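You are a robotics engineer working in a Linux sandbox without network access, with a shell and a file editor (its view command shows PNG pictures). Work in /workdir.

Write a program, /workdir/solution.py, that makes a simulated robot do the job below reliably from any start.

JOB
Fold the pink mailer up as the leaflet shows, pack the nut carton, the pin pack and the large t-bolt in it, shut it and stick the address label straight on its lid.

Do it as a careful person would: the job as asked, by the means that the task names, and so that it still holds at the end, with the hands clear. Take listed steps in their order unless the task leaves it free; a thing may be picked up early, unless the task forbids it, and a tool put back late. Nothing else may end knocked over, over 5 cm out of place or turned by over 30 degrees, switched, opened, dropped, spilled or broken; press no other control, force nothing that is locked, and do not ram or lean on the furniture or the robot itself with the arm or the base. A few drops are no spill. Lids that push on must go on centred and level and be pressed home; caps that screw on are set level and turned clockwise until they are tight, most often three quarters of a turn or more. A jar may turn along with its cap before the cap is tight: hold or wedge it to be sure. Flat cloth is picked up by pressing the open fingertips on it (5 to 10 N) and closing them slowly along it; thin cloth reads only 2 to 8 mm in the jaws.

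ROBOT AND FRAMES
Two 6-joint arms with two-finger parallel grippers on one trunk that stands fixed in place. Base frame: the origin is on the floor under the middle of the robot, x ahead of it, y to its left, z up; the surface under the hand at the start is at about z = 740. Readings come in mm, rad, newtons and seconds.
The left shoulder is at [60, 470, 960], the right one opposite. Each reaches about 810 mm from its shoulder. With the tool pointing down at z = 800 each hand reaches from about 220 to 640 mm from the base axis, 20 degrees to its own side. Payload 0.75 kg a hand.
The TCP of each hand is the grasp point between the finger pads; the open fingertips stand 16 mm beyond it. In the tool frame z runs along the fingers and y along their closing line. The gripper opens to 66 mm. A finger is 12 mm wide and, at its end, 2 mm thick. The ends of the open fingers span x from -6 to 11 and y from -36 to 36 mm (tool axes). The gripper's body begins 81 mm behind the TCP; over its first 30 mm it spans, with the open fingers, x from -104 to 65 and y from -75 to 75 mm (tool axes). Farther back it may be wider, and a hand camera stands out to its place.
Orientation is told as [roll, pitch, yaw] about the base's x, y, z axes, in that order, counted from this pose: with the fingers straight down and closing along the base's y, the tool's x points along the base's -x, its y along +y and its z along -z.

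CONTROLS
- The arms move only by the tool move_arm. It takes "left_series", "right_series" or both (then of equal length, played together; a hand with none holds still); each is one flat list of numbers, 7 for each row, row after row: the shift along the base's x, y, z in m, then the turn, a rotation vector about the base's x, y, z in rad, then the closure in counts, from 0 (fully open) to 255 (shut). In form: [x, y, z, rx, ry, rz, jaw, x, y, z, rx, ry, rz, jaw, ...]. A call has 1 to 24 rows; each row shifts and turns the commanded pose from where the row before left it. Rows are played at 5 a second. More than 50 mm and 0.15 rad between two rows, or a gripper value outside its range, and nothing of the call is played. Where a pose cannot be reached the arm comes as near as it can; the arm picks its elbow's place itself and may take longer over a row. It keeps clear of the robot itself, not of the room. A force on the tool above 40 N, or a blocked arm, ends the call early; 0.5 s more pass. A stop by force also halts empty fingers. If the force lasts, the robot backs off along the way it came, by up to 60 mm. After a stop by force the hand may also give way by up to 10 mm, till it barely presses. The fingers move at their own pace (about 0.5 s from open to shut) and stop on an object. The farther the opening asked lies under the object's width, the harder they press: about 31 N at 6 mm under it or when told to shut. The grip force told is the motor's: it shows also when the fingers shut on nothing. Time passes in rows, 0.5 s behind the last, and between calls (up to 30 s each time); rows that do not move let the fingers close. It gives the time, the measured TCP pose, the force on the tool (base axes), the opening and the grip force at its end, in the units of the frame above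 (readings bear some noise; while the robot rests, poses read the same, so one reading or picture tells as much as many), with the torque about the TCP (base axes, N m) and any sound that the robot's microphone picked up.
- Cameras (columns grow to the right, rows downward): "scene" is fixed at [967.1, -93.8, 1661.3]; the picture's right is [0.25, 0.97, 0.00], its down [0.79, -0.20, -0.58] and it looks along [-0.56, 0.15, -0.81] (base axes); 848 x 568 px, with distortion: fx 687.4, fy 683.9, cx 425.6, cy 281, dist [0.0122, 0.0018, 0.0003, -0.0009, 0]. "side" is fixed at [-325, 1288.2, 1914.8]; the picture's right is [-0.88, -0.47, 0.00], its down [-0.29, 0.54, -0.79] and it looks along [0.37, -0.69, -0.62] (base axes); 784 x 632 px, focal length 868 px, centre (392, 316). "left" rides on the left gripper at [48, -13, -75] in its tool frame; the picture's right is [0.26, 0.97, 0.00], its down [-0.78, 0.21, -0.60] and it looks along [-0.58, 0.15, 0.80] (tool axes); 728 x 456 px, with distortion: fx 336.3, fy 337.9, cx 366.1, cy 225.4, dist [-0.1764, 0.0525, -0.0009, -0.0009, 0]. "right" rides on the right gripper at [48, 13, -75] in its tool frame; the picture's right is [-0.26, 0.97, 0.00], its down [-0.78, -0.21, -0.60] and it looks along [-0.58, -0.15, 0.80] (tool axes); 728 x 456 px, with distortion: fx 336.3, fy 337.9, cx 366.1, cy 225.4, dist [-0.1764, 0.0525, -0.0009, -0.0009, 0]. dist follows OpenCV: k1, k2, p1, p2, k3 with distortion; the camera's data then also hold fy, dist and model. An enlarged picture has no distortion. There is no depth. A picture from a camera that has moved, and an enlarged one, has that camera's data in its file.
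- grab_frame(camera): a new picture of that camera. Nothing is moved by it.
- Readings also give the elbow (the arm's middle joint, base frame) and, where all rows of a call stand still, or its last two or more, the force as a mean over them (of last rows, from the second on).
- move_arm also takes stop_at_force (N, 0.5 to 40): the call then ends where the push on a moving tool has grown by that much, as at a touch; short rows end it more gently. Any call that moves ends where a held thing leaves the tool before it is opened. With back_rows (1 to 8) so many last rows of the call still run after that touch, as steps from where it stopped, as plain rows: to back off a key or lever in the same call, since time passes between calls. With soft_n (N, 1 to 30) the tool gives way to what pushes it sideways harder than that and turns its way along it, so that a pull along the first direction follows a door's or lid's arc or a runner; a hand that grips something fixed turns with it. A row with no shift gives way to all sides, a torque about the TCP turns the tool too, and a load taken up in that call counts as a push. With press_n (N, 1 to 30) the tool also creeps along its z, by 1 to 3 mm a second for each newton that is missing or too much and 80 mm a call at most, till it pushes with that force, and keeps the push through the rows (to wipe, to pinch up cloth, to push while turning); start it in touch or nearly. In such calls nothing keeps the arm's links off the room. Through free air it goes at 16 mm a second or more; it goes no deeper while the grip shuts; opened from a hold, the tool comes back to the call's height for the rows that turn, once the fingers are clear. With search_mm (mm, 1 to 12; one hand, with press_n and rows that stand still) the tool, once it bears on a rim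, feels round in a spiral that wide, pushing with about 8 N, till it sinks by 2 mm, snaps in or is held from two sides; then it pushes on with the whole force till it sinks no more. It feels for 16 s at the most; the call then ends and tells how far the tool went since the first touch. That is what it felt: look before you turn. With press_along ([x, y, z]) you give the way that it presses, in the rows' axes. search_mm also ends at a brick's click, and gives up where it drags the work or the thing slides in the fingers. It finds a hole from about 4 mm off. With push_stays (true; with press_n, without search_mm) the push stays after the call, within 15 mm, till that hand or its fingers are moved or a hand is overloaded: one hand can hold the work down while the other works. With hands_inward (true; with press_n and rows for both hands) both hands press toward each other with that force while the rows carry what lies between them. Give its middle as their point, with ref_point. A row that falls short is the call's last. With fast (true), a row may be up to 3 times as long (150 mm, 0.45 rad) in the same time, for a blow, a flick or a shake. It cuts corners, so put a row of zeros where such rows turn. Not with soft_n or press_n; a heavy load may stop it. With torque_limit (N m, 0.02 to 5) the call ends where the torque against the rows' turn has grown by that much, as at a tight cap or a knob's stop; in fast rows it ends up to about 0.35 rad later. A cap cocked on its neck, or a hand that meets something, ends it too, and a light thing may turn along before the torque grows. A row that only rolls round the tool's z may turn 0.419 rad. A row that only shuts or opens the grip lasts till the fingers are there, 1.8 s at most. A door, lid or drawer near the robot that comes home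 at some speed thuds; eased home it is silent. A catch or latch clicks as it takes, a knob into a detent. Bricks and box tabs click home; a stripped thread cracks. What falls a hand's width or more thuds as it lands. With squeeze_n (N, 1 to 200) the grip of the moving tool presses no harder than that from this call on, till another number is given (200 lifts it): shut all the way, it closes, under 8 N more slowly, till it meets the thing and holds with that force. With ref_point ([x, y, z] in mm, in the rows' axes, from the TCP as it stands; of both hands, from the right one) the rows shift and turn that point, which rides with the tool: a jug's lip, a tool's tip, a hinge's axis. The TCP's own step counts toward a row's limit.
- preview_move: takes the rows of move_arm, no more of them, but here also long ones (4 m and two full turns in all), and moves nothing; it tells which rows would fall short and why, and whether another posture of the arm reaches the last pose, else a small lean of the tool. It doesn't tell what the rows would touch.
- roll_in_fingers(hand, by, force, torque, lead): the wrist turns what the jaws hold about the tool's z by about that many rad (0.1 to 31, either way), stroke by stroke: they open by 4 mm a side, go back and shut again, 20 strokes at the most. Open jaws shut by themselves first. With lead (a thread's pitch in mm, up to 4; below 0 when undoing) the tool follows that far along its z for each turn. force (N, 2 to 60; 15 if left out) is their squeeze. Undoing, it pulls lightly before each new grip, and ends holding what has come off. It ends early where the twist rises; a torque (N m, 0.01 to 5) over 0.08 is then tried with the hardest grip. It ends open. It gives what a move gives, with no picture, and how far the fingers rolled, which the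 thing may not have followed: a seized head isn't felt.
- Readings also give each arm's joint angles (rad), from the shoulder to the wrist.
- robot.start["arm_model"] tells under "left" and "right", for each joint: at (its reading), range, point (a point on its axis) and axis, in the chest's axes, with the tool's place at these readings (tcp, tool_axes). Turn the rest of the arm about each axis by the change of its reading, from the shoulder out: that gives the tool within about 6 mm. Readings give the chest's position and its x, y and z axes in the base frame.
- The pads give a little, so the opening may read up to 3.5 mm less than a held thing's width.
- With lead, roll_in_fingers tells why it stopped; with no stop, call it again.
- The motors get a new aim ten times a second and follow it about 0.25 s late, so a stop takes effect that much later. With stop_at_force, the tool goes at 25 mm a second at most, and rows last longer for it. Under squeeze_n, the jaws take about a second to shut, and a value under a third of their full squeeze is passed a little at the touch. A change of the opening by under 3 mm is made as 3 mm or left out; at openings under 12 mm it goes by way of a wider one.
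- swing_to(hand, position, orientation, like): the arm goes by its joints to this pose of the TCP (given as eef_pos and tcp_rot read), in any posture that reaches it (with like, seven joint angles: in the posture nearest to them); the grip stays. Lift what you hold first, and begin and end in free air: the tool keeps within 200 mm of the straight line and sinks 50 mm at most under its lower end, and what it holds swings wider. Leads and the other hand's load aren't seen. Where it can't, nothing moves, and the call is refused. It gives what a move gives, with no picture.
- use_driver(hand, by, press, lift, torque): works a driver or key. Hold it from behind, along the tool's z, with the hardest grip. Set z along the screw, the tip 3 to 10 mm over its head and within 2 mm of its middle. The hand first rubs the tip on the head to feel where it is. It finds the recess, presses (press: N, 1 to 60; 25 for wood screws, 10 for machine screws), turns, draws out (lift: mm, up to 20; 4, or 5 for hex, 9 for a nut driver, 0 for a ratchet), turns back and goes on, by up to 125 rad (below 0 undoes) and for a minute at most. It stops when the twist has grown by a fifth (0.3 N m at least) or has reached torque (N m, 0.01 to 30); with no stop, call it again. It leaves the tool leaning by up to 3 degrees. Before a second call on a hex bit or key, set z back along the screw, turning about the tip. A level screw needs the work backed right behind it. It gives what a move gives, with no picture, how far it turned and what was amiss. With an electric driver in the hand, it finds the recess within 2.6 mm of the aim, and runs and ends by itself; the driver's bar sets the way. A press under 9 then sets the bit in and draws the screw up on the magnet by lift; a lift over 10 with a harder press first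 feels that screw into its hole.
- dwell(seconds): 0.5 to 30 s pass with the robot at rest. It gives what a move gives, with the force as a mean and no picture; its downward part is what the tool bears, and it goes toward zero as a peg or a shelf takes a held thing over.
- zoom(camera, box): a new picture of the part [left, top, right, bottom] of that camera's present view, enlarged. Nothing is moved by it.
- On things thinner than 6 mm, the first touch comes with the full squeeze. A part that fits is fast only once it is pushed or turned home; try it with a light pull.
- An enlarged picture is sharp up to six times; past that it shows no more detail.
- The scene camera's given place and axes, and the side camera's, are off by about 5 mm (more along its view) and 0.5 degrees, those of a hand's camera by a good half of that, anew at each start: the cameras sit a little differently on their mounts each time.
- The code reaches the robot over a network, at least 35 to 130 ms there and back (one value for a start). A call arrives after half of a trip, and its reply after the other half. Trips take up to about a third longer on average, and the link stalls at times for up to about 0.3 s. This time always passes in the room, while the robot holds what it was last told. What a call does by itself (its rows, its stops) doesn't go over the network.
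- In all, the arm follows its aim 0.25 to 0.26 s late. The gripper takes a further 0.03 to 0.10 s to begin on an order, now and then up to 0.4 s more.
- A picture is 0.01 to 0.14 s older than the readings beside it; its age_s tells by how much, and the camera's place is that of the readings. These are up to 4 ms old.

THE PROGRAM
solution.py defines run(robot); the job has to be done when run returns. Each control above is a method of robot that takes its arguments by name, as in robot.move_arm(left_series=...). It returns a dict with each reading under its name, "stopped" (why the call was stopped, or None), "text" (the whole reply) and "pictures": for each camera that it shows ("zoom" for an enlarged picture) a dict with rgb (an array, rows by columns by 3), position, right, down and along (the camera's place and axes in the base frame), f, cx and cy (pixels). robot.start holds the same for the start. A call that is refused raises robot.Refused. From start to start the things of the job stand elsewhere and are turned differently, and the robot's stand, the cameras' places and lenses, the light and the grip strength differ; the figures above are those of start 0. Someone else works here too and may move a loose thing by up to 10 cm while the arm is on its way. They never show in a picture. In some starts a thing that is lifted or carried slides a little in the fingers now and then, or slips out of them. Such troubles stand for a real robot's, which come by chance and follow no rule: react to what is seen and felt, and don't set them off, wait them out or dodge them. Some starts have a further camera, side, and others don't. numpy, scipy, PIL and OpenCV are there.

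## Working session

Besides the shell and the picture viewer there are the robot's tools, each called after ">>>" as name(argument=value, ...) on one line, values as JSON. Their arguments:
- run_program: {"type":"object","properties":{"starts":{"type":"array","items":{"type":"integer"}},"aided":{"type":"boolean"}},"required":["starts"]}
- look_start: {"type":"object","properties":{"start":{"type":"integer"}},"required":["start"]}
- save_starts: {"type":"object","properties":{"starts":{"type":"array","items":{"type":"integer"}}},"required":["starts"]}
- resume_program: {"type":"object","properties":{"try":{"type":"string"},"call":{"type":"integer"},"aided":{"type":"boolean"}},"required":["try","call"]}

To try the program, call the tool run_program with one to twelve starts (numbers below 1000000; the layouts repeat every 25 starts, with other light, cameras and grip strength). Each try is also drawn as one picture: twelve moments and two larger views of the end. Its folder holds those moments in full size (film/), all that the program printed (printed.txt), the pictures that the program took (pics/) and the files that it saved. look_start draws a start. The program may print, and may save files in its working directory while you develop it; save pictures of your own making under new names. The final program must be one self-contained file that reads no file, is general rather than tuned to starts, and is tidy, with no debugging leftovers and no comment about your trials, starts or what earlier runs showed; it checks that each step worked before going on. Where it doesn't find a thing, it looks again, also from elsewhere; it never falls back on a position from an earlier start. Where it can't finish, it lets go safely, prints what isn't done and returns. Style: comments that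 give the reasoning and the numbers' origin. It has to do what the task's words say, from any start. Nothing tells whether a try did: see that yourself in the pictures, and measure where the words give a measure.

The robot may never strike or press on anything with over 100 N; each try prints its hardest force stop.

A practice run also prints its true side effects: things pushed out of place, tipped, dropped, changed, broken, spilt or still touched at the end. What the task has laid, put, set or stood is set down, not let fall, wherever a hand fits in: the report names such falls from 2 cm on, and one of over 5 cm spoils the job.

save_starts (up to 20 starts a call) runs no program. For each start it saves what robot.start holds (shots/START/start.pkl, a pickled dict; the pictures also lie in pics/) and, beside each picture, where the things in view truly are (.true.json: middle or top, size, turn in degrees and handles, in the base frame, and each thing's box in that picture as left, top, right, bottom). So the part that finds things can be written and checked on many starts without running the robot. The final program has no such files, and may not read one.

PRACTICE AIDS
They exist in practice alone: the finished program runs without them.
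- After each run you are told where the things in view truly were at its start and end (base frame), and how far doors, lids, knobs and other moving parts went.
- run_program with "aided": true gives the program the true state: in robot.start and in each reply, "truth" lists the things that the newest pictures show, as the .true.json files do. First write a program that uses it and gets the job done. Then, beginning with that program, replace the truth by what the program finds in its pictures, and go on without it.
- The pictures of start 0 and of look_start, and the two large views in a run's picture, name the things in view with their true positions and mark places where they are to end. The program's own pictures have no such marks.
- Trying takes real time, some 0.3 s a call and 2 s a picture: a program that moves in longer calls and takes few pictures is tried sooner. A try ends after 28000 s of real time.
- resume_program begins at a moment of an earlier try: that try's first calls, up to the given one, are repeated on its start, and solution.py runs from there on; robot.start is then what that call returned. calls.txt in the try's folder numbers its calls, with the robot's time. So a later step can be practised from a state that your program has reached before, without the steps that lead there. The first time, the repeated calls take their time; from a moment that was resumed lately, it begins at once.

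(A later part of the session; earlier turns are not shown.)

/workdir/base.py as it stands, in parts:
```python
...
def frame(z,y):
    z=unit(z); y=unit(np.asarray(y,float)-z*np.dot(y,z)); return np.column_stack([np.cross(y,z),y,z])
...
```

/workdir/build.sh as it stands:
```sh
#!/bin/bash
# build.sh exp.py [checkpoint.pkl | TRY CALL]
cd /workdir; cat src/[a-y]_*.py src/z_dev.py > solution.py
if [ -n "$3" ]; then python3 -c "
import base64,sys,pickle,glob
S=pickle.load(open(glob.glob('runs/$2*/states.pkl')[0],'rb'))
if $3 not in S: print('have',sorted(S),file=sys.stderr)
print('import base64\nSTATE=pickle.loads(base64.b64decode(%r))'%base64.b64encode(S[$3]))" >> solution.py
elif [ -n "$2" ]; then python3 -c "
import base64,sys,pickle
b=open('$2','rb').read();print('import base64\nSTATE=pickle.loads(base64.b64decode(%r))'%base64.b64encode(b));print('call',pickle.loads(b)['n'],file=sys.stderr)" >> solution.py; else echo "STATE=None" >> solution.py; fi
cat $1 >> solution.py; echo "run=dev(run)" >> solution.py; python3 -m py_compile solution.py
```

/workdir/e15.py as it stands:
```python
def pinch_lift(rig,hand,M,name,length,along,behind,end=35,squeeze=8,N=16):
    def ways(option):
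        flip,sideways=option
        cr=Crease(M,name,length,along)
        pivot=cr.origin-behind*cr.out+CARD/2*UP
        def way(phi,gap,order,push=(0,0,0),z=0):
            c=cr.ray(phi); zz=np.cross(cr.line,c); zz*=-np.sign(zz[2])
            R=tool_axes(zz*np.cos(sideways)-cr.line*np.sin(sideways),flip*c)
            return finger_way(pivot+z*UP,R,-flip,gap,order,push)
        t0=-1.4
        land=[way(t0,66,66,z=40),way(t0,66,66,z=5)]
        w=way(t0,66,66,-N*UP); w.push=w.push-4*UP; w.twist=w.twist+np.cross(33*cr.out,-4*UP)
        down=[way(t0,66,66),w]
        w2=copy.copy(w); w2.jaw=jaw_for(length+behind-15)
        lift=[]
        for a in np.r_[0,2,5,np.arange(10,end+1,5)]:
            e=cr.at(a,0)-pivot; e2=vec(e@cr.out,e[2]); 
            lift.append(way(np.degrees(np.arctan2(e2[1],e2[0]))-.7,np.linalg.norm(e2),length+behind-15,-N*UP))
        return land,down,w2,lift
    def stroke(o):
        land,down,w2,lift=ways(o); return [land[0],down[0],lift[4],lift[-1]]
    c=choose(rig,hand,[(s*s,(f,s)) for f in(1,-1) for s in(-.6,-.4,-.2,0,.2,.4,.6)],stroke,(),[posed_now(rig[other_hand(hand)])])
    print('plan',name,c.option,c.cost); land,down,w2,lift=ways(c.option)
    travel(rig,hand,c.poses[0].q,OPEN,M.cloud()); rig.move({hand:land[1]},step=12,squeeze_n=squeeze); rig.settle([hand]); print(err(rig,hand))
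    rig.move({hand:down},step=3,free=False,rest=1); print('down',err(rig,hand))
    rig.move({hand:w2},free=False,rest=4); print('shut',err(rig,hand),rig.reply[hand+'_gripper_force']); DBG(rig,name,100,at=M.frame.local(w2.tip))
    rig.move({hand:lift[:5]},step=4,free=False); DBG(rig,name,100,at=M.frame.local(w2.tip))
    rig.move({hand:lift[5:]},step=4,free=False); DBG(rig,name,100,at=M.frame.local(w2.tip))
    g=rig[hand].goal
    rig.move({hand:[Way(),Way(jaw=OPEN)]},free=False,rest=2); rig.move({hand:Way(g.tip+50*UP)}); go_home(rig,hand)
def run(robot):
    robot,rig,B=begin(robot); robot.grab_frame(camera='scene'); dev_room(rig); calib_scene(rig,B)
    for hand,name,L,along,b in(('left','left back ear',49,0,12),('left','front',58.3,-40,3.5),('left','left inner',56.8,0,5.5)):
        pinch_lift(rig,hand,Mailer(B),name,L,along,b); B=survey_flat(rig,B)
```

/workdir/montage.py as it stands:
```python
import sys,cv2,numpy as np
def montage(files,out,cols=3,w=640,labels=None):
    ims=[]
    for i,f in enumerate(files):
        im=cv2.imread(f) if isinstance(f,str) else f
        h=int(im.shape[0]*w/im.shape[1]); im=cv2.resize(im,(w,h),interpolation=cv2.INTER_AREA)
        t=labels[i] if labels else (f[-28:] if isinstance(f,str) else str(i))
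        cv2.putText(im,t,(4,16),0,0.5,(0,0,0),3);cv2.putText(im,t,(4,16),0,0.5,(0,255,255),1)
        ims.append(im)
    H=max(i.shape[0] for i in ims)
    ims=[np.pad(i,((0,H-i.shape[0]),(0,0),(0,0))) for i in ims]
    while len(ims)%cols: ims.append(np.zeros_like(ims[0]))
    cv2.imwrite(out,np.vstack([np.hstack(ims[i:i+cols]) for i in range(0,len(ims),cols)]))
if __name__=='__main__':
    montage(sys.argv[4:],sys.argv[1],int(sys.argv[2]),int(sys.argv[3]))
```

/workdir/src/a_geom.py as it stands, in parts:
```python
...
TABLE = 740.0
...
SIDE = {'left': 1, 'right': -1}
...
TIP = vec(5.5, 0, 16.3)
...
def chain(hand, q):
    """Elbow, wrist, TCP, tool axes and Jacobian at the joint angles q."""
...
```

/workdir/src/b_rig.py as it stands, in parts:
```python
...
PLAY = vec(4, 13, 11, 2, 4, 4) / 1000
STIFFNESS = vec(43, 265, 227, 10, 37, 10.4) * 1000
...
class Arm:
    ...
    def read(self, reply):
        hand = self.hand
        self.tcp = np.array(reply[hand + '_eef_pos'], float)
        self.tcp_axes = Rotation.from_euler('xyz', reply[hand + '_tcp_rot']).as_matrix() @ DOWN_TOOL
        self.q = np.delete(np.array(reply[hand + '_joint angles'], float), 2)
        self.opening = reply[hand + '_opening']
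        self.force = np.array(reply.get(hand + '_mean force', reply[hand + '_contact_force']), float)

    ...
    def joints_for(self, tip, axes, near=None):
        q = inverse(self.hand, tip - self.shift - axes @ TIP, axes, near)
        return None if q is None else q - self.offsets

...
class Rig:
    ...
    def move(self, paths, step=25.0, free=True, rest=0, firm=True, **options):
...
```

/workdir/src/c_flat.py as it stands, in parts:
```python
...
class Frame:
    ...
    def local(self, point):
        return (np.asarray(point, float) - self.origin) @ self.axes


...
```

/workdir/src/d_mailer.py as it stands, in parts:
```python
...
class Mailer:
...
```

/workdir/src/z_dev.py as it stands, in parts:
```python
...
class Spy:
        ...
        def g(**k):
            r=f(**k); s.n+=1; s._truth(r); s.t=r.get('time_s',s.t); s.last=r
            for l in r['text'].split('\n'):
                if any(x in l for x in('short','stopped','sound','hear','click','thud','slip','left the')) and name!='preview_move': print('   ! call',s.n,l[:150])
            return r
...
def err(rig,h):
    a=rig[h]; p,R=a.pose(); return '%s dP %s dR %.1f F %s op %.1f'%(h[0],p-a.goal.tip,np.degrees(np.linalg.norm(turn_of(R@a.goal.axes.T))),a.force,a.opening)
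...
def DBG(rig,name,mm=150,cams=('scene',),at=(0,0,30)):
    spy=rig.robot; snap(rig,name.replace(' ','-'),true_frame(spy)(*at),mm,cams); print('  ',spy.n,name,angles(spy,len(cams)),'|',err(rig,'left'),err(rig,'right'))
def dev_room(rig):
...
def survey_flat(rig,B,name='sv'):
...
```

```bash
cd /workdir; cat > an4.py <<'E'
import sys,pickle,glob,numpy as np
exec(open('src/a_geom.py').read()+open('src/b_rig.py').read())
np.set_printoptions(precision=1,suppress=True,linewidth=170)
S=pickle.load(open(glob.glob('runs/%s*/states.pkl'%sys.argv[1])[0],'rb'));h=sys.argv[2]
for n in sorted(S):
    if not int(sys.argv[3])<=n<=int(sys.argv[4]):continue
    a=pickle.loads(S[n])['arms'][h];g=a['goal']
    A=Arm.__new__(Arm);A.__dict__.update(a)
    qd=A.joints_for(g['tip'],g['axes'],a['q']);J=chain(h,a['q'])[4]
    print(n,'q',a['q'].round(2).tolist(),'F',a['force'],'push',g['push']);print('    aim-q',(a['aim']-a['q'])*1e3,'q-qd',(a['q']-qd)*1e3,'JF/K',-J[:3].T@a['force']/STIFFNESS*1e3)
E
python3 an4.py 020 left 33 41; python3 an4.py 020 left 49 56
```

```text
33 q [0.82, 0.78, 1.42, -0.2, 0.78, -2.22] F [ 6.3 -6.8 -3.8] push [0. 0. 0.]
    aim-q [  4.2 -14.2  12.3  -2.5  -4.4   6.3] q-qd [-0.4  3.1 -3.4  1.2  1.  -5.8] JF/K [-5.9 -0.6 10.5  6.5 45.8  0. ]
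34 q [0.82, 0.78, 1.42, -0.2, 0.77, -2.21] F [ 7.3 -6.7 18.4] push [ -0.  -0. -20.]
    aim-q [ 4.4 57.5 32.  23.  18.5 -8.1] q-qd [-0.4 -3.1  3.9  0.9  3.8  3.8] JF/K [ 3.6 44.3 38.5 68.  66.3  0. ]
36 q [0.82, 0.79, 1.42, -0.18, 0.78, -2.22] F [ 0.7  0.7 19.4] push [ -0.  -0. -20.]
    aim-q [  6.4  54.5  19.9   9.    7.5 -10.7] q-qd [-2.4 -0.1 -5.1 14.9 14.8 -1.2] JF/K [11.5 38.8 23.5 53.6 14.4  0. ]
38 q [0.87, 0.88, 1.21, -0.3, 1.06, -2.14] F [-2.9  6.8 19.2] push [ -0.  -0. -16.]
    aim-q [19.5 50.7  6.7 18.3  2.   8.6] q-qd [-15.5  -4.2   2.4  38.6   9.2 -14.9] JF/K [ 34.9  33.1  11.4 103.8 -43.1   0. ]
40 q [0.92, 1.08, 0.84, -0.39, 1.47, -2.15] F [-5.9 14.9 24.3] push [ -0.  -0. -16.]
    aim-q [ 39.7  61.4   2.3  30.5 -11.1  -5.1] q-qd [-35.7 -15.2   4.8  90.9  -0.   -7.9] JF/K [  79.6   37.7    6.6  211.  -113.7    0. ]
41 q [0.96, 1.09, 0.82, -0.48, 1.47, -2.15] F [-4.4  7.4  4. ] push [0. 0. 0.]
    aim-q [ 4.7 14.2 -1.8  3.1 -1.  11.9] q-qd [-0.7 -1.2 -9.2 -5.1  5.  -7.9] JF/K [ 26.5   2.1  -6.   19.9 -50.4   0. ]
49 q [1.12, 0.73, 1.5, -0.06, 0.89, -0.46] F [ 3.  -6.7 -4. ] push [0. 0. 0.]
    aim-q [ -4.5 -12.5   4.    2.9  -3.7  -1.5] q-qd [ 1.2 -1.1  3.6 -2.2 -0.7 -0.8] JF/K [-3.9 -1.8  8.1 -2.1 39.2 -0. ]
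50 q [1.11, 0.74, 1.49, -0.03, 0.88, -0.46] F [-0.3  5.1 21.1] push [ -0.  -0. -20.]
    aim-q [ 3.8 51.7 12.  17.3  0.1  1.8] q-qd [-7.8 -1.5 -1.4 30.   0.6 -1.2] JF/K [ 23.   35.2  14.5  36.2 -22.8   0. ]
52 q [1.11, 0.74, 1.49, -0.03, 0.88, -0.45] F [ 3.3 -1.3 21.1] push [ -0.  -0. -20.]
    aim-q [15.8 51.7 21.5 13.4  3.1  2.2] q-qd [-11.8  -1.5  -3.4  30.   -2.4   0.8] JF/K [27.  41.  27.  44.2 17.5 -0. ]
54 q [1.02, 0.82, 1.32, 0.16, 1.12, -0.66] F [-1.8  2.3 16.6] push [ -0.  -0. -16.]
    aim-q [  0.1  41.8   7.5   0.7   6.9 -13. ] q-qd [-4.1  1.3 -1.7 -6.4 -8.9  6.9] JF/K [ -5.8  28.6  12.2 -42.2 -26.7   0. ]
56 q [0.94, 1.0, 1.01, 0.32, 1.49, -0.77] F [-4.6  2.3 18.5] push [ -0.  -0. -16.]
    aim-q [-23.3  46.1   6.5 -22.9  -9.  -16.5] q-qd [ 19.3  -3.2  -2.8 -57.3 -15.6   7.8] JF/K [ -33.6   30.9   10.6 -137.4  -59.     0. ]
```

```bash
cd /workdir; cat > an5.py <<'E'
import sys,pickle,glob,numpy as np
exec(open('src/a_geom.py').read()+open('src/b_rig.py').read())
np.set_printoptions(precision=2,suppress=True,linewidth=170)
D=[]
for run in ('019','020'):
  S=pickle.load(open(glob.glob('runs/%s*/states.pkl'%run)[0],'rb'));seen=set()
  for n in sorted(S):
    for h in SIDE:
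        a=pickle.loads(S[n])['arms'][h];g=a['goal']
        if not 15<-g['push'][2] or (run=='020' and -g['push'][2]>17): continue
        key=(h,tuple(a['aim'].round(3)))
        if key in seen: continue
        seen.add(key)
        _,_,tcp,R,J=chain(h,a['q']+a['offsets'])
        tw=g.get('twist',np.zeros(3)); off=np.cross(g['push'],tw)/(g['push']@g['push']) if run=='020' else np.zeros(3)
        if run=='020': off=R[:,1]*np.sign(R[:,1]@off)*a['opening']/2
        r=R@TIP+off; Jp=J[:3]+np.cross(J[3:].T,r).T
        d=(a['aim']-a['q']); D.append((Jp,d,a['force']))
        print(run,n,h,'d',(d*1e3).round(0),'F',a['force'],'tau(-z16)',(Jp.T@[0,0,-16]/1e3))
def res(x):
    K=STIFFNESS*np.exp(x[:6]);out=[]
    for i,(Jp,d,F) in enumerate(D):
        f=x[6+3*i:9+3*i]; out+=list((Jp.T@f/K-d)/(PLAY*.7))+[(f[2]+F[2])/4]
    return np.r_[out,x[:6]/2]
f=least_squares(res,np.r_[np.zeros(6),np.tile([0,0,-18.],len(D))]);print(STIFFNESS*np.exp(f.x[:6])/1e3,f.cost);print(f.x[6:].reshape(-1,3));print(f.fun[:-6].reshape(-1,7))
E
python3 an5.py; cat an3.py | head -30
```

```text
019 30 right d [-19.  59.  19. -59.  -2.  -1.] F [-1.   5.8 24.2] tau(-z16) [ 0.    8.37  4.32 -1.13 -0.11 -0.04]
019 52 right d [  1.  54.  30.   7.  28. -10.] F [ 4.8  8.  16.5] tau(-z16) [ 0.    8.36  4.58 -0.06  1.09 -0.02]
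019 75 left d [-7. 57. 13.  7. 24. -5.] F [ 1.2 -2.4 17.2] tau(-z16) [ 0.    8.65  4.74 -0.06  1.09 -0.02]
020 38 left d [19. 51.  7. 18.  2.  9.] F [-2.9  6.8 19.2] tau(-z16) [ 0.    8.82  4.53  0.49  0.27 -0.09]
020 40 left d [ 40.  61.   2.  31. -11.  -5.] F [-5.9 14.9 24.3] tau(-z16) [ 0.    8.8   4.13  0.95 -0.49 -0.09]
020 54 left d [  0.  42.   8.   1.   7. -13.] F [-1.8  2.3 16.6] tau(-z16) [ 0.    7.92  3.77 -0.21 -0.29 -0.02]
020 56 left d [-23.  46.   7. -23.  -9. -17.] F [-4.6  2.3 18.5] tau(-z16) [ 0.    7.88  3.32 -0.8  -1.09 -0.05]
020 70 left d [ 8. 40.  6.  5. -7. 23.] F [-3.6  5.  18.8] tau(-z16) [ 0.    7.19  3.4   0.08 -0.28  0.02]
020 72 left d [ 24.  47.  -1.  29. -18.  22.] F [-3.4 10.8 25.6] tau(-z16) [ 0.    7.18  2.93  0.56 -1.13  0.06]
[ 89.66 204.41 597.65  52.77 274.6   12.65] 91.36451793116417
[[ -3.87 -10.73 -25.76]
 [-19.4  -22.99 -11.51]
 [-13.79  16.51 -13.25]
 [  5.81 -10.56 -21.94]
 [  4.09 -12.39 -18.78]
 [  1.26  -3.56 -16.56]
 [  7.61  -5.57 -17.7 ]
 [  6.14  -8.42 -21.07]
 [  3.91 -11.6  -27.72]]
[[-0.59  1.88 -0.1   0.84  2.38 -2.71 -0.39]
 [ 3.2   0.81 -0.54 -4.85 -1.07  0.35  1.25]
 [ 4.13  0.15  1.05 -5.87 -1.8  -0.63  0.99]
 [ 0.06 -0.45 -0.45 -0.99 -3.64 -2.95 -0.69]
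 [-1.67 -2.63 -0.07  1.61 -0.31  1.13  1.38]
 [ 1.37 -0.62 -0.43 -0.85 -3.87  1.6   0.01]
 [ 0.87 -1.43 -0.69 -0.59 -0.78  0.08  0.2 ]
 [-0.63 -0.55 -0.72  0.38 -0.81 -0.44 -0.57]
 [ 0.44  0.13  0.26 -0.25  0.74  0.13 -0.53]]
exec(open('base.py').read())
from scipy.optimize import least_squares
for run in('runs/006_start2','runs/006_start0'):
  L=pickle.load(open(run+'/log.pkl','rb'))
  for h in SG:
    S=[r for r in L if r['tag']==h]
    r0=L[0]; print(run,h,'first',np.array(r0[h+'_eef_pos'])-r0['cmd'][h][0],logR(rpy2R(r0[h+'_tcp_rot'])@r0['cmd'][h][1].T)*1e3)
    def rows(p):
        out=[];pp=r0['cmd'][h]
        for r in S:
            c=r['cmd'][h]; q=ik(h,np.array(r[h+'_eef_pos']),rpy2R(r[h+'_tcp_rot']))
            qc=ik(h,c[0]+p[:3],rv(p[3:6])@c[1]@rv(p[6:9]))
            w=logR(c[1]@pp[1].T); qb=ik(h,c[0]-.08*(c[0]-pp[0]),rv(-.08*w)@c[1]); v=ik(h,c[0],c[1])-qb; pp=c
            out.append(np.r_[qc-q,v])
        return np.array(out)
    def res(p):
        o=rows(p);return np.r_[(o[:,:6]-p[9:15]*np.tanh(o[:,6:]/.005)-p[15:21]).ravel()*1e3,p[15:]*100]
    o=least_squares(res,np.zeros(21),loss='soft_l1',f_scale=2);p=o.x
    print('  T',p[:3],'Rb',p[3:6]*1e3,'Rt',p[6:9]*1e3,'dead',p[9:15]*1e3,'bias',p[15:]*1e3,'rms',o.fun[:-6].reshape(-1,6).std(0))
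  print(np.c_[rows(p)[:,:6]*1e3,rows(p)[:,6:]*1e3].round(0)[:14])
```

```bash
cd /workdir; ls runs/008_start0 runs/007_start0; cat > an6.py <<'E'
import sys,pickle,glob,numpy as np
exec(open('src/a_geom.py').read()+open('src/b_rig.py').read())
np.set_printoptions(precision=2,suppress=True,linewidth=170)
D=pickle.load(open('runs/008_start0/data.pkl','rb'))
for h,q,aim,F,T in D[:19]:
    J=chain(h,q)[4]; tau=-J.T@np.r_[F,np.array(T)*1e3]/1e3
    print(h[0],((aim-q)*1e3).round(0),'tau',tau,'F',F,'T',T)
E
python3 an6.py
```

```text
runs/007_start0:
calls.txt
film
film.png
log.pkl
pics
printed.txt
solution.py

runs/008_start0:
calls.txt
cp_cal.pkl
data.pkl
film
film.png
pics
printed.txt
solution.py
l [-1. 27. 12. -1.  5. -3.] tau [ 0.02  6.83  3.93  0.    1.2  -0.02] F [ 0.16 -0.24 12.35] T [-0.12, -0.08, 0.02]
l [-1. 33.  9. -2. 10.  0.] tau [0.1  6.35 3.12 0.05 0.82 0.02] F [-0.73  1.55 12.16] T [-0.13, -0.07, -0.03]
l [-1. 41. 26. -2. 13.  4.] tau [-0.09 10.12  6.95 -0.02  2.27 -0.03] F [ 2.49 -4.1  17.  ] T [-0.05, 0.03, 0.01]
l [-1. 51. 32.  1. 24.  1.] tau [ 0.11 12.44  8.95  0.07  3.18  0.01] F [ 4.   -5.59 20.01] T [-0.28, -0.15, -0.03]
l [-1. 61. 39.  2. 35. -4.] tau [-0.04 13.89 10.14  0.01  3.67 -0.03] F [ 4.39 -6.84 22.08] T [-0.35, -0.2, 0.02]
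l [-1. 51. 32. -5. 23. -3.] tau [ 0.12 12.36  9.34  0.04  3.32 -0.02] F [ 4.91 -7.1  19.47] T [-0.15, -0.1, 0.02]
l [-1. 41. 26. -2. 13.  0.] tau [-0.01  9.91  7.34  0.04  2.43  0.01] F [ 3.76 -5.68 16.13] T [0.09, 0.07, -0.01]
l [-1. 51. 30. -7. 19.  6.] tau [ 0.04 11.99  8.85 -0.    2.94 -0.04] F [ 4.45 -6.73 19.51] T [0.08, 0.07, 0.04]
l [ -4.  50.  29.   8.  14. -11.] tau [-0.1  11.56  8.21  0.03  2.65 -0.  ] F [ 3.55 -5.68 19.26] T [0.09, 0.1, -0.01]
l [ -3.  51.  32. -11.  24.   4.] tau [-0.05 13.    9.6  -0.03  3.2  -0.04] F [ 4.68 -7.42 21.13] T [0.08, 0.07, 0.04]
l [ -1.  52.  34. -10.  29.   6.] tau [ 0.04 12.47  9.37 -0.08  3.4  -0.09] F [ 4.6  -6.99 19.54] T [-0.3, -0.08, 0.05]
l [  1.  53.  35. -10.  34.   8.] tau [ 0.06 13.   10.31  0.04  3.9  -0.  ] F [ 5.85 -8.67 19.52] T [-0.35, -0.23, 0.0]
l [ 2. 51. 32. -1. 24. -1.] tau [ 0.28 12.57  9.14  0.03  3.   -0.05] F [ 4.81 -6.44 20.64] T [0.08, 0.11, 0.03]
l [-11.  51.  32. -13.  24.  -2.] tau [-1.04 12.38  8.69 -0.26  2.84 -0.13] F [ 1.88 -6.69 20.67] T [-0.01, 0.1, 0.1]
l [-23.  51.  30. -23.  24.  14.] tau [-1.75 12.55  9.7  -0.24  3.33 -0.01] F [  2.84 -10.17  19.86] T [0.07, 0.11, -0.01]
l [ 3. 51. 28. -1. 24.  5.] tau [ 0.38 12.89  9.2   0.17  2.98  0.06] F [ 4.87 -5.91 21.43] T [0.13, 0.04, -0.05]
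l [17. 51. 27. -3. 23.  8.] tau [ 1.4  11.58  7.49  0.24  2.52 -0.01] F [ 3.94 -1.38 19.69] T [-0.25, -0.24, 0.04]
l [30. 51. 32.  3. 23.  5.] tau [ 2.52 12.59  9.26  0.5   3.07  0.08] F [ 8.57 -4.32 20.5 ] T [0.13, -0.05, -0.04]
l [ 5. 51. 30. -8. 23.  5.] tau [ 0.24 12.23  9.05 -0.    3.   -0.06] F [ 4.93 -6.78 19.9 ] T [0.07, 0.11, 0.04]
```

```bash
cd /workdir; sed -i 's/^STIFFNESS = .*/STIFFNESS = vec(82, 235, 275, 50, 125, 12) * 1000/' src/b_rig.py; sed -i "s/^        self.force = np.array(reply.get.*/&\n        self.torque = np.array(reply[hand + '_torque'], float)/" src/b_rig.py
python3 montage.py v/a.png 3 480 runs/020_start0/s_0{38,40,52,54,70,72}*.jpg
```

```text
(no output)
```

View /workdir/v/a.png

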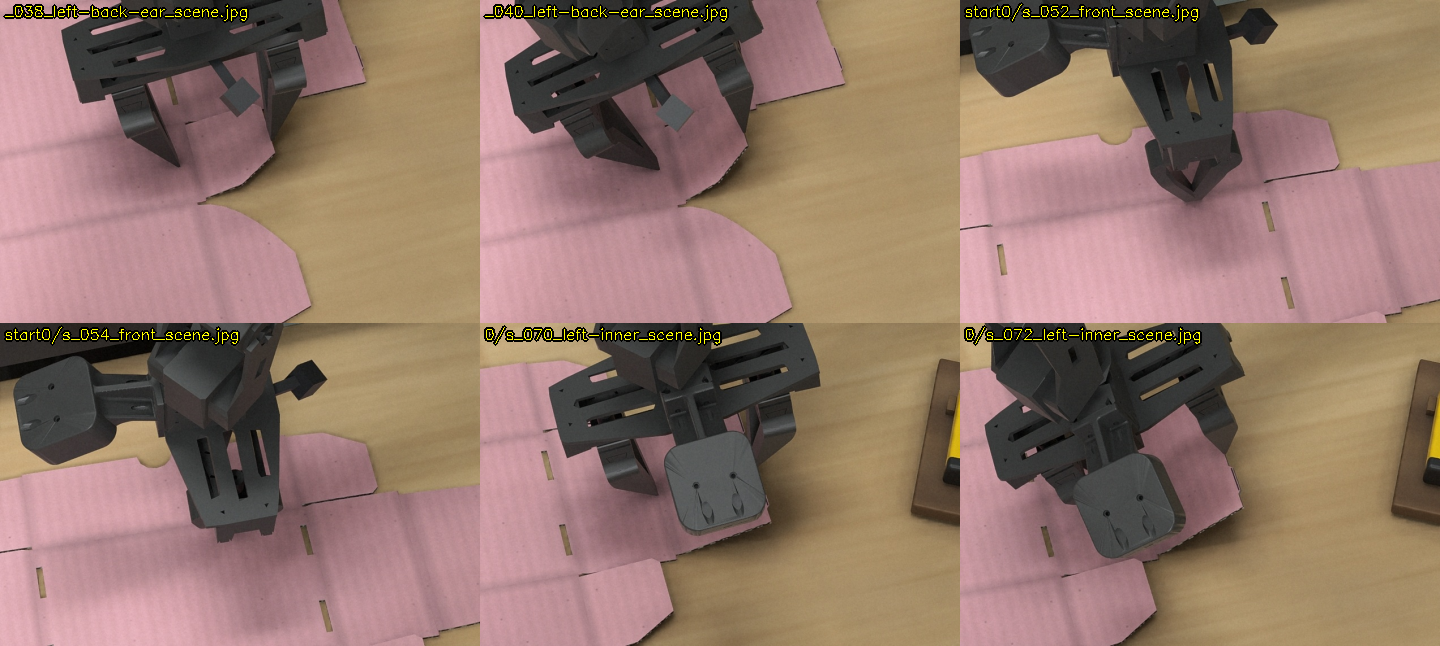

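```bash
cd /workdir; python3 - <<'E'
s=open('e15.py').read()
i=s.index("    for hand,name,L")
s=s[:i]+'''    for hand,name,L,along,b,end,sq,N in(('left','front',58.3,-40,3.5,45,12,22),('right','right back ear',49,0,12,45,9,16),('left','left inner',56.8,0,5.5,55,10,18)):
        pinch_lift(rig,hand,Mailer(B),name,L,along,b,end,sq,N); B=survey_flat(rig,B)
'''
s=s.replace("; DBG(rig,name,100,at=M.frame.local(w2.tip))\n    rig.move({hand:lift[:5]}","\n    rig.move({hand:lift[:5]}")
open('e15.py','w').write(s)
s=open('src/z_dev.py').read()
s=s.replace("'|',err(rig,'left'),err(rig,'right'))","'|',*[err(rig,h) for h in SIDE if rig[h].goal.tip[2]<TABLE+170])")
open('src/z_dev.py','w').write(s)
E
./build.sh e15.py cp0_cal.pkl && python3 mock.py | grep plan
```

```text
plan front (-1, 0) 0.017390594752265665
plan right back ear (1, -0.4) 0.2228806887993643
plan left inner (1, 0) 0.02402367248259453call 26
```

>>> resume_program(try="008_start0", call=26, aided=true)

```text
start 0: the program ran to its end; ended at 113 s after 47 calls; force stops 0; side effects: none; picture: runs/021_start0/film.png
truly, at the start (base frame, mm): pink mailer middle [361.0, 2.0, 741.0], turned -93.0 degrees; nut carton middle [427.0, 401.0, 760.0], turned 60.0 degrees; pink mailer inside top [365.0, 2.0, 742.0], turned -93.0 degrees; pin pack middle [395.0, 338.0, 761.0], turned 60.0 degrees; large t-bolt middle [462.0, 461.0, 760.0], turned 60.0 degrees; address label middle [299.0, -318.0, 815.0], turned -76.0 degrees; pink mailer front wall middle [279.0, 7.0, 741.0], turned to 0.0 degrees (shut 90.0, open 0.0); pink mailer right outer wall middle [355.0, -112.0, 741.0], turned to -0.0 degrees (shut 90.0, open 0.0); pink mailer back wall middle [444.0, -2.0, 741.0], turned to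 -0.0 degrees (shut 90.0, open 0.0); pink mailer right front ear middle [275.0, -100.0, 741.0], turned to -0.0 degrees (shut 90.0, open 0.0); pink mailer right wall top middle [353.0, -144.0, 741.0], turned to 0.0 degrees (shut 90.0, open 0.0); pink mailer right back ear middle [436.0, -108.0, 741.0], turned to 0.0 degrees (shut 90.0, open 0.0); pink mailer right inner wall middle [352.0, -174.0, 741.0], turned to 0.0 degrees (shut 90.0, open 0.0); pink mailer left outer wall middle [367.0, 117.0, 741.0], turned to -0.0 degrees (shut 90.0, open 0.0); pink mailer left front ear middle [286.0, 113.0, 741.0], turned to -0.0 degrees (shut 90.0, open 0.0); pink mailer left back ear middle [447.0, 105.0, 741.0], turned to 0.0 degrees (shut 90.0, open 0.0)
truly, at the end (base frame, mm): pink mailer middle [367.0, 8.0, 741.0], turned -94.0 degrees; nut carton middle [427.0, 401.0, 760.0], turned 60.0 degrees; pink mailer inside top [371.0, 8.0, 742.0], turned -94.0 degrees; pin pack middle [395.0, 338.0, 761.0], turned 60.0 degrees; large t-bolt middle [462.0, 461.0, 760.0], turned 60.0 degrees; address label middle [299.0, -318.0, 815.0], turned -76.0 degrees; label feeder middle [341.0, -308.0, 777.0], turned -76.0 degrees; pink mailer left inner wall middle [381.0, 182.0, 753.0], turned to 24.2 degrees (shut 90.0, open 0.0); sample board middle [427.0, 401.0, 749.0], turned 60.0 degrees; pink mailer right inner wall middle [353.0, -168.0, 741.0], turned to 0.0 degrees (shut 90.0, open 0.0); pink mailer left wall top middle [379.0, 154.0, 741.0], turned to 0.2 degrees (shut 90.0, open 0.0); pink mailer right wall top middle [356.0, -138.0, 741.0], turned to 0.0 degrees (shut 90.0, open 0.0); pink mailer left front ear middle [296.0, 121.0, 749.0], turned to 0.1 degrees (shut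 90.0, open 0.0); pink mailer left outer wall middle [376.0, 123.0, 741.0], turned to -0.0 degrees (shut 90.0, open 0.0); pink mailer right outer wall middle [358.0, -107.0, 741.0], turned to 0.1 degrees (shut 90.0, open 0.0); pink mailer right back ear middle [440.0, -104.0, 748.0], turned to 18.5 degrees (shut 90.0, open 0.0)
truly, parts that move: pink mailer front wall turns from 90 (shut) to 0 (open) degrees: 0 at the start, 0 to 42.7 on the way, 16.3 at the end; pink mailer right outer wall turns from 90 (shut) to 0 (open) degrees: -0 at the start, -0 to 0.1 on the way, 0.1 at the end; pink mailer back wall turns from 90 (shut) to 0 (open) degrees: -0 at the start, -0 to -0 on the way, -0 at the end; pink mailer right front ear turns from 90 (shut) to 0 (open) degrees: -0 at the start, -0 to -0 on the way, 0 at the end; pink mailer right wall top turns from 90 (shut) to 0 (open) degrees: 0 at the start, 0 to 0 on the way, 0 at the end; pink mailer right back ear turns from 90 (shut) to 0 (open) degrees: 0 at the start, 0 to 43.9 on the way, 18.5 at the end; pink mailer right inner wall turns from 90 (shut) to 0 (open) degrees: 0 at the start, 0 to 0 on the way, 0 at the end; pink mailer left outer wall turns from 90 (shut) to 0 (open) degrees: -0 at the start, -0.1 to 0.1 on the way, -0 at the end
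plan front (-1, 0) 0.017390594752265665
l dP [-1.6  1.3 -1.2] dR 0.6 F [ 1.4 -2.8 -3.1] op 66.0
down l dP [-0.4  0.1  0.2] dR 0.5 F [ 1.2 -0.5 31.4] op 66.0
shut l dP [0.8 0.6 0.4] dR 0.2 F [-1.6  5.9 28.4] op 60.5 11.2
   37 front box [360.0, 3.0, 741.0] yaw -3 tilt 0 | F=15 | l dP [-0.8  0.   1.4] dR 0.3 F [-3.9  7.  26.1] op 60.0
   39 front box [360.0, 3.0, 741.0] yaw -3 tilt 0 | F=42 | l dP [-3.6  0.5  0. ] dR 0.3 F [-7.9  9.5 28.2] op 55.1
   survey [360.8   1.5] -2.76 hits 311 | box [363.0, 1.0, 741.0] yaw -3 tilt 0 | 
plan right back ear (1, -0.4) 0.22342265909126285
r dP [ 1.2 -1.   0.3] dR 0.4 F [ 5.1  6.  -4.1] op 66.0
down r dP [0.9 0.7 0.8] dR 0.1 F [-2.9 -1.1 24.2] op 65.9
shut r dP [ 0.6 -0.4  0.4] dR 0.2 F [ 3.3  3.5 22.1] op 64.8 5.4
   53 right back ear box [362.0, 1.0, 741.0] yaw -2 tilt 0 | F=16 RBear=14 | r dP [0.2 0.6 0.4] dR 0.4 F [-3.5 -6.6 19.4] op 59.5
   55 right back ear box [362.0, 1.0, 741.0] yaw -2 tilt 0 | F=16 RBear=43 | r dP [ 0.6 -0.4  0.8] dR 0.9 F [-3.9 -7.7 22. ] op 54.2
   survey [365.3  11. ] -4.73 hits 284 | box [367.0, 11.0, 741.0] yaw -5 tilt 0 | RBear=18
plan left inner (1, 0) 0.02490351098897331
l dP [-0.8  0.3  0. ] dR 0.1 F [ 4.9 -5.4 -3.8] op 66.0
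down l dP [ 0.2 -0.4  0.1] dR 0.1 F [-6.   4.4 25.9] op 65.9
shut l dP [-0.1 -1.5  0.1] dR 0.2 F [-2.5  0.3 23.4] op 61.9 9.6
   67 left inner box [367.0, 11.0, 741.0] yaw -5 tilt 0 | F=16 Linner=8 Ltop=7 | l dP [0.5 0.1 0.7] dR 0.4 F [-4.9  4.9 22. ] op 61.3
   69 left inner box [367.0, 11.0, 741.0] yaw -5 tilt 0 | F=16 Linner=53 | l dP [1.  1.2 0.9] dR 0.2 F [-5.2  8.6 23.9] op 55.7
   survey [365.3   8.4] -4.59 hits 231 | box [367.0, 8.0, 741.0] yaw -4 tilt 0 | Linner=24 RBear=18
last call 73
```

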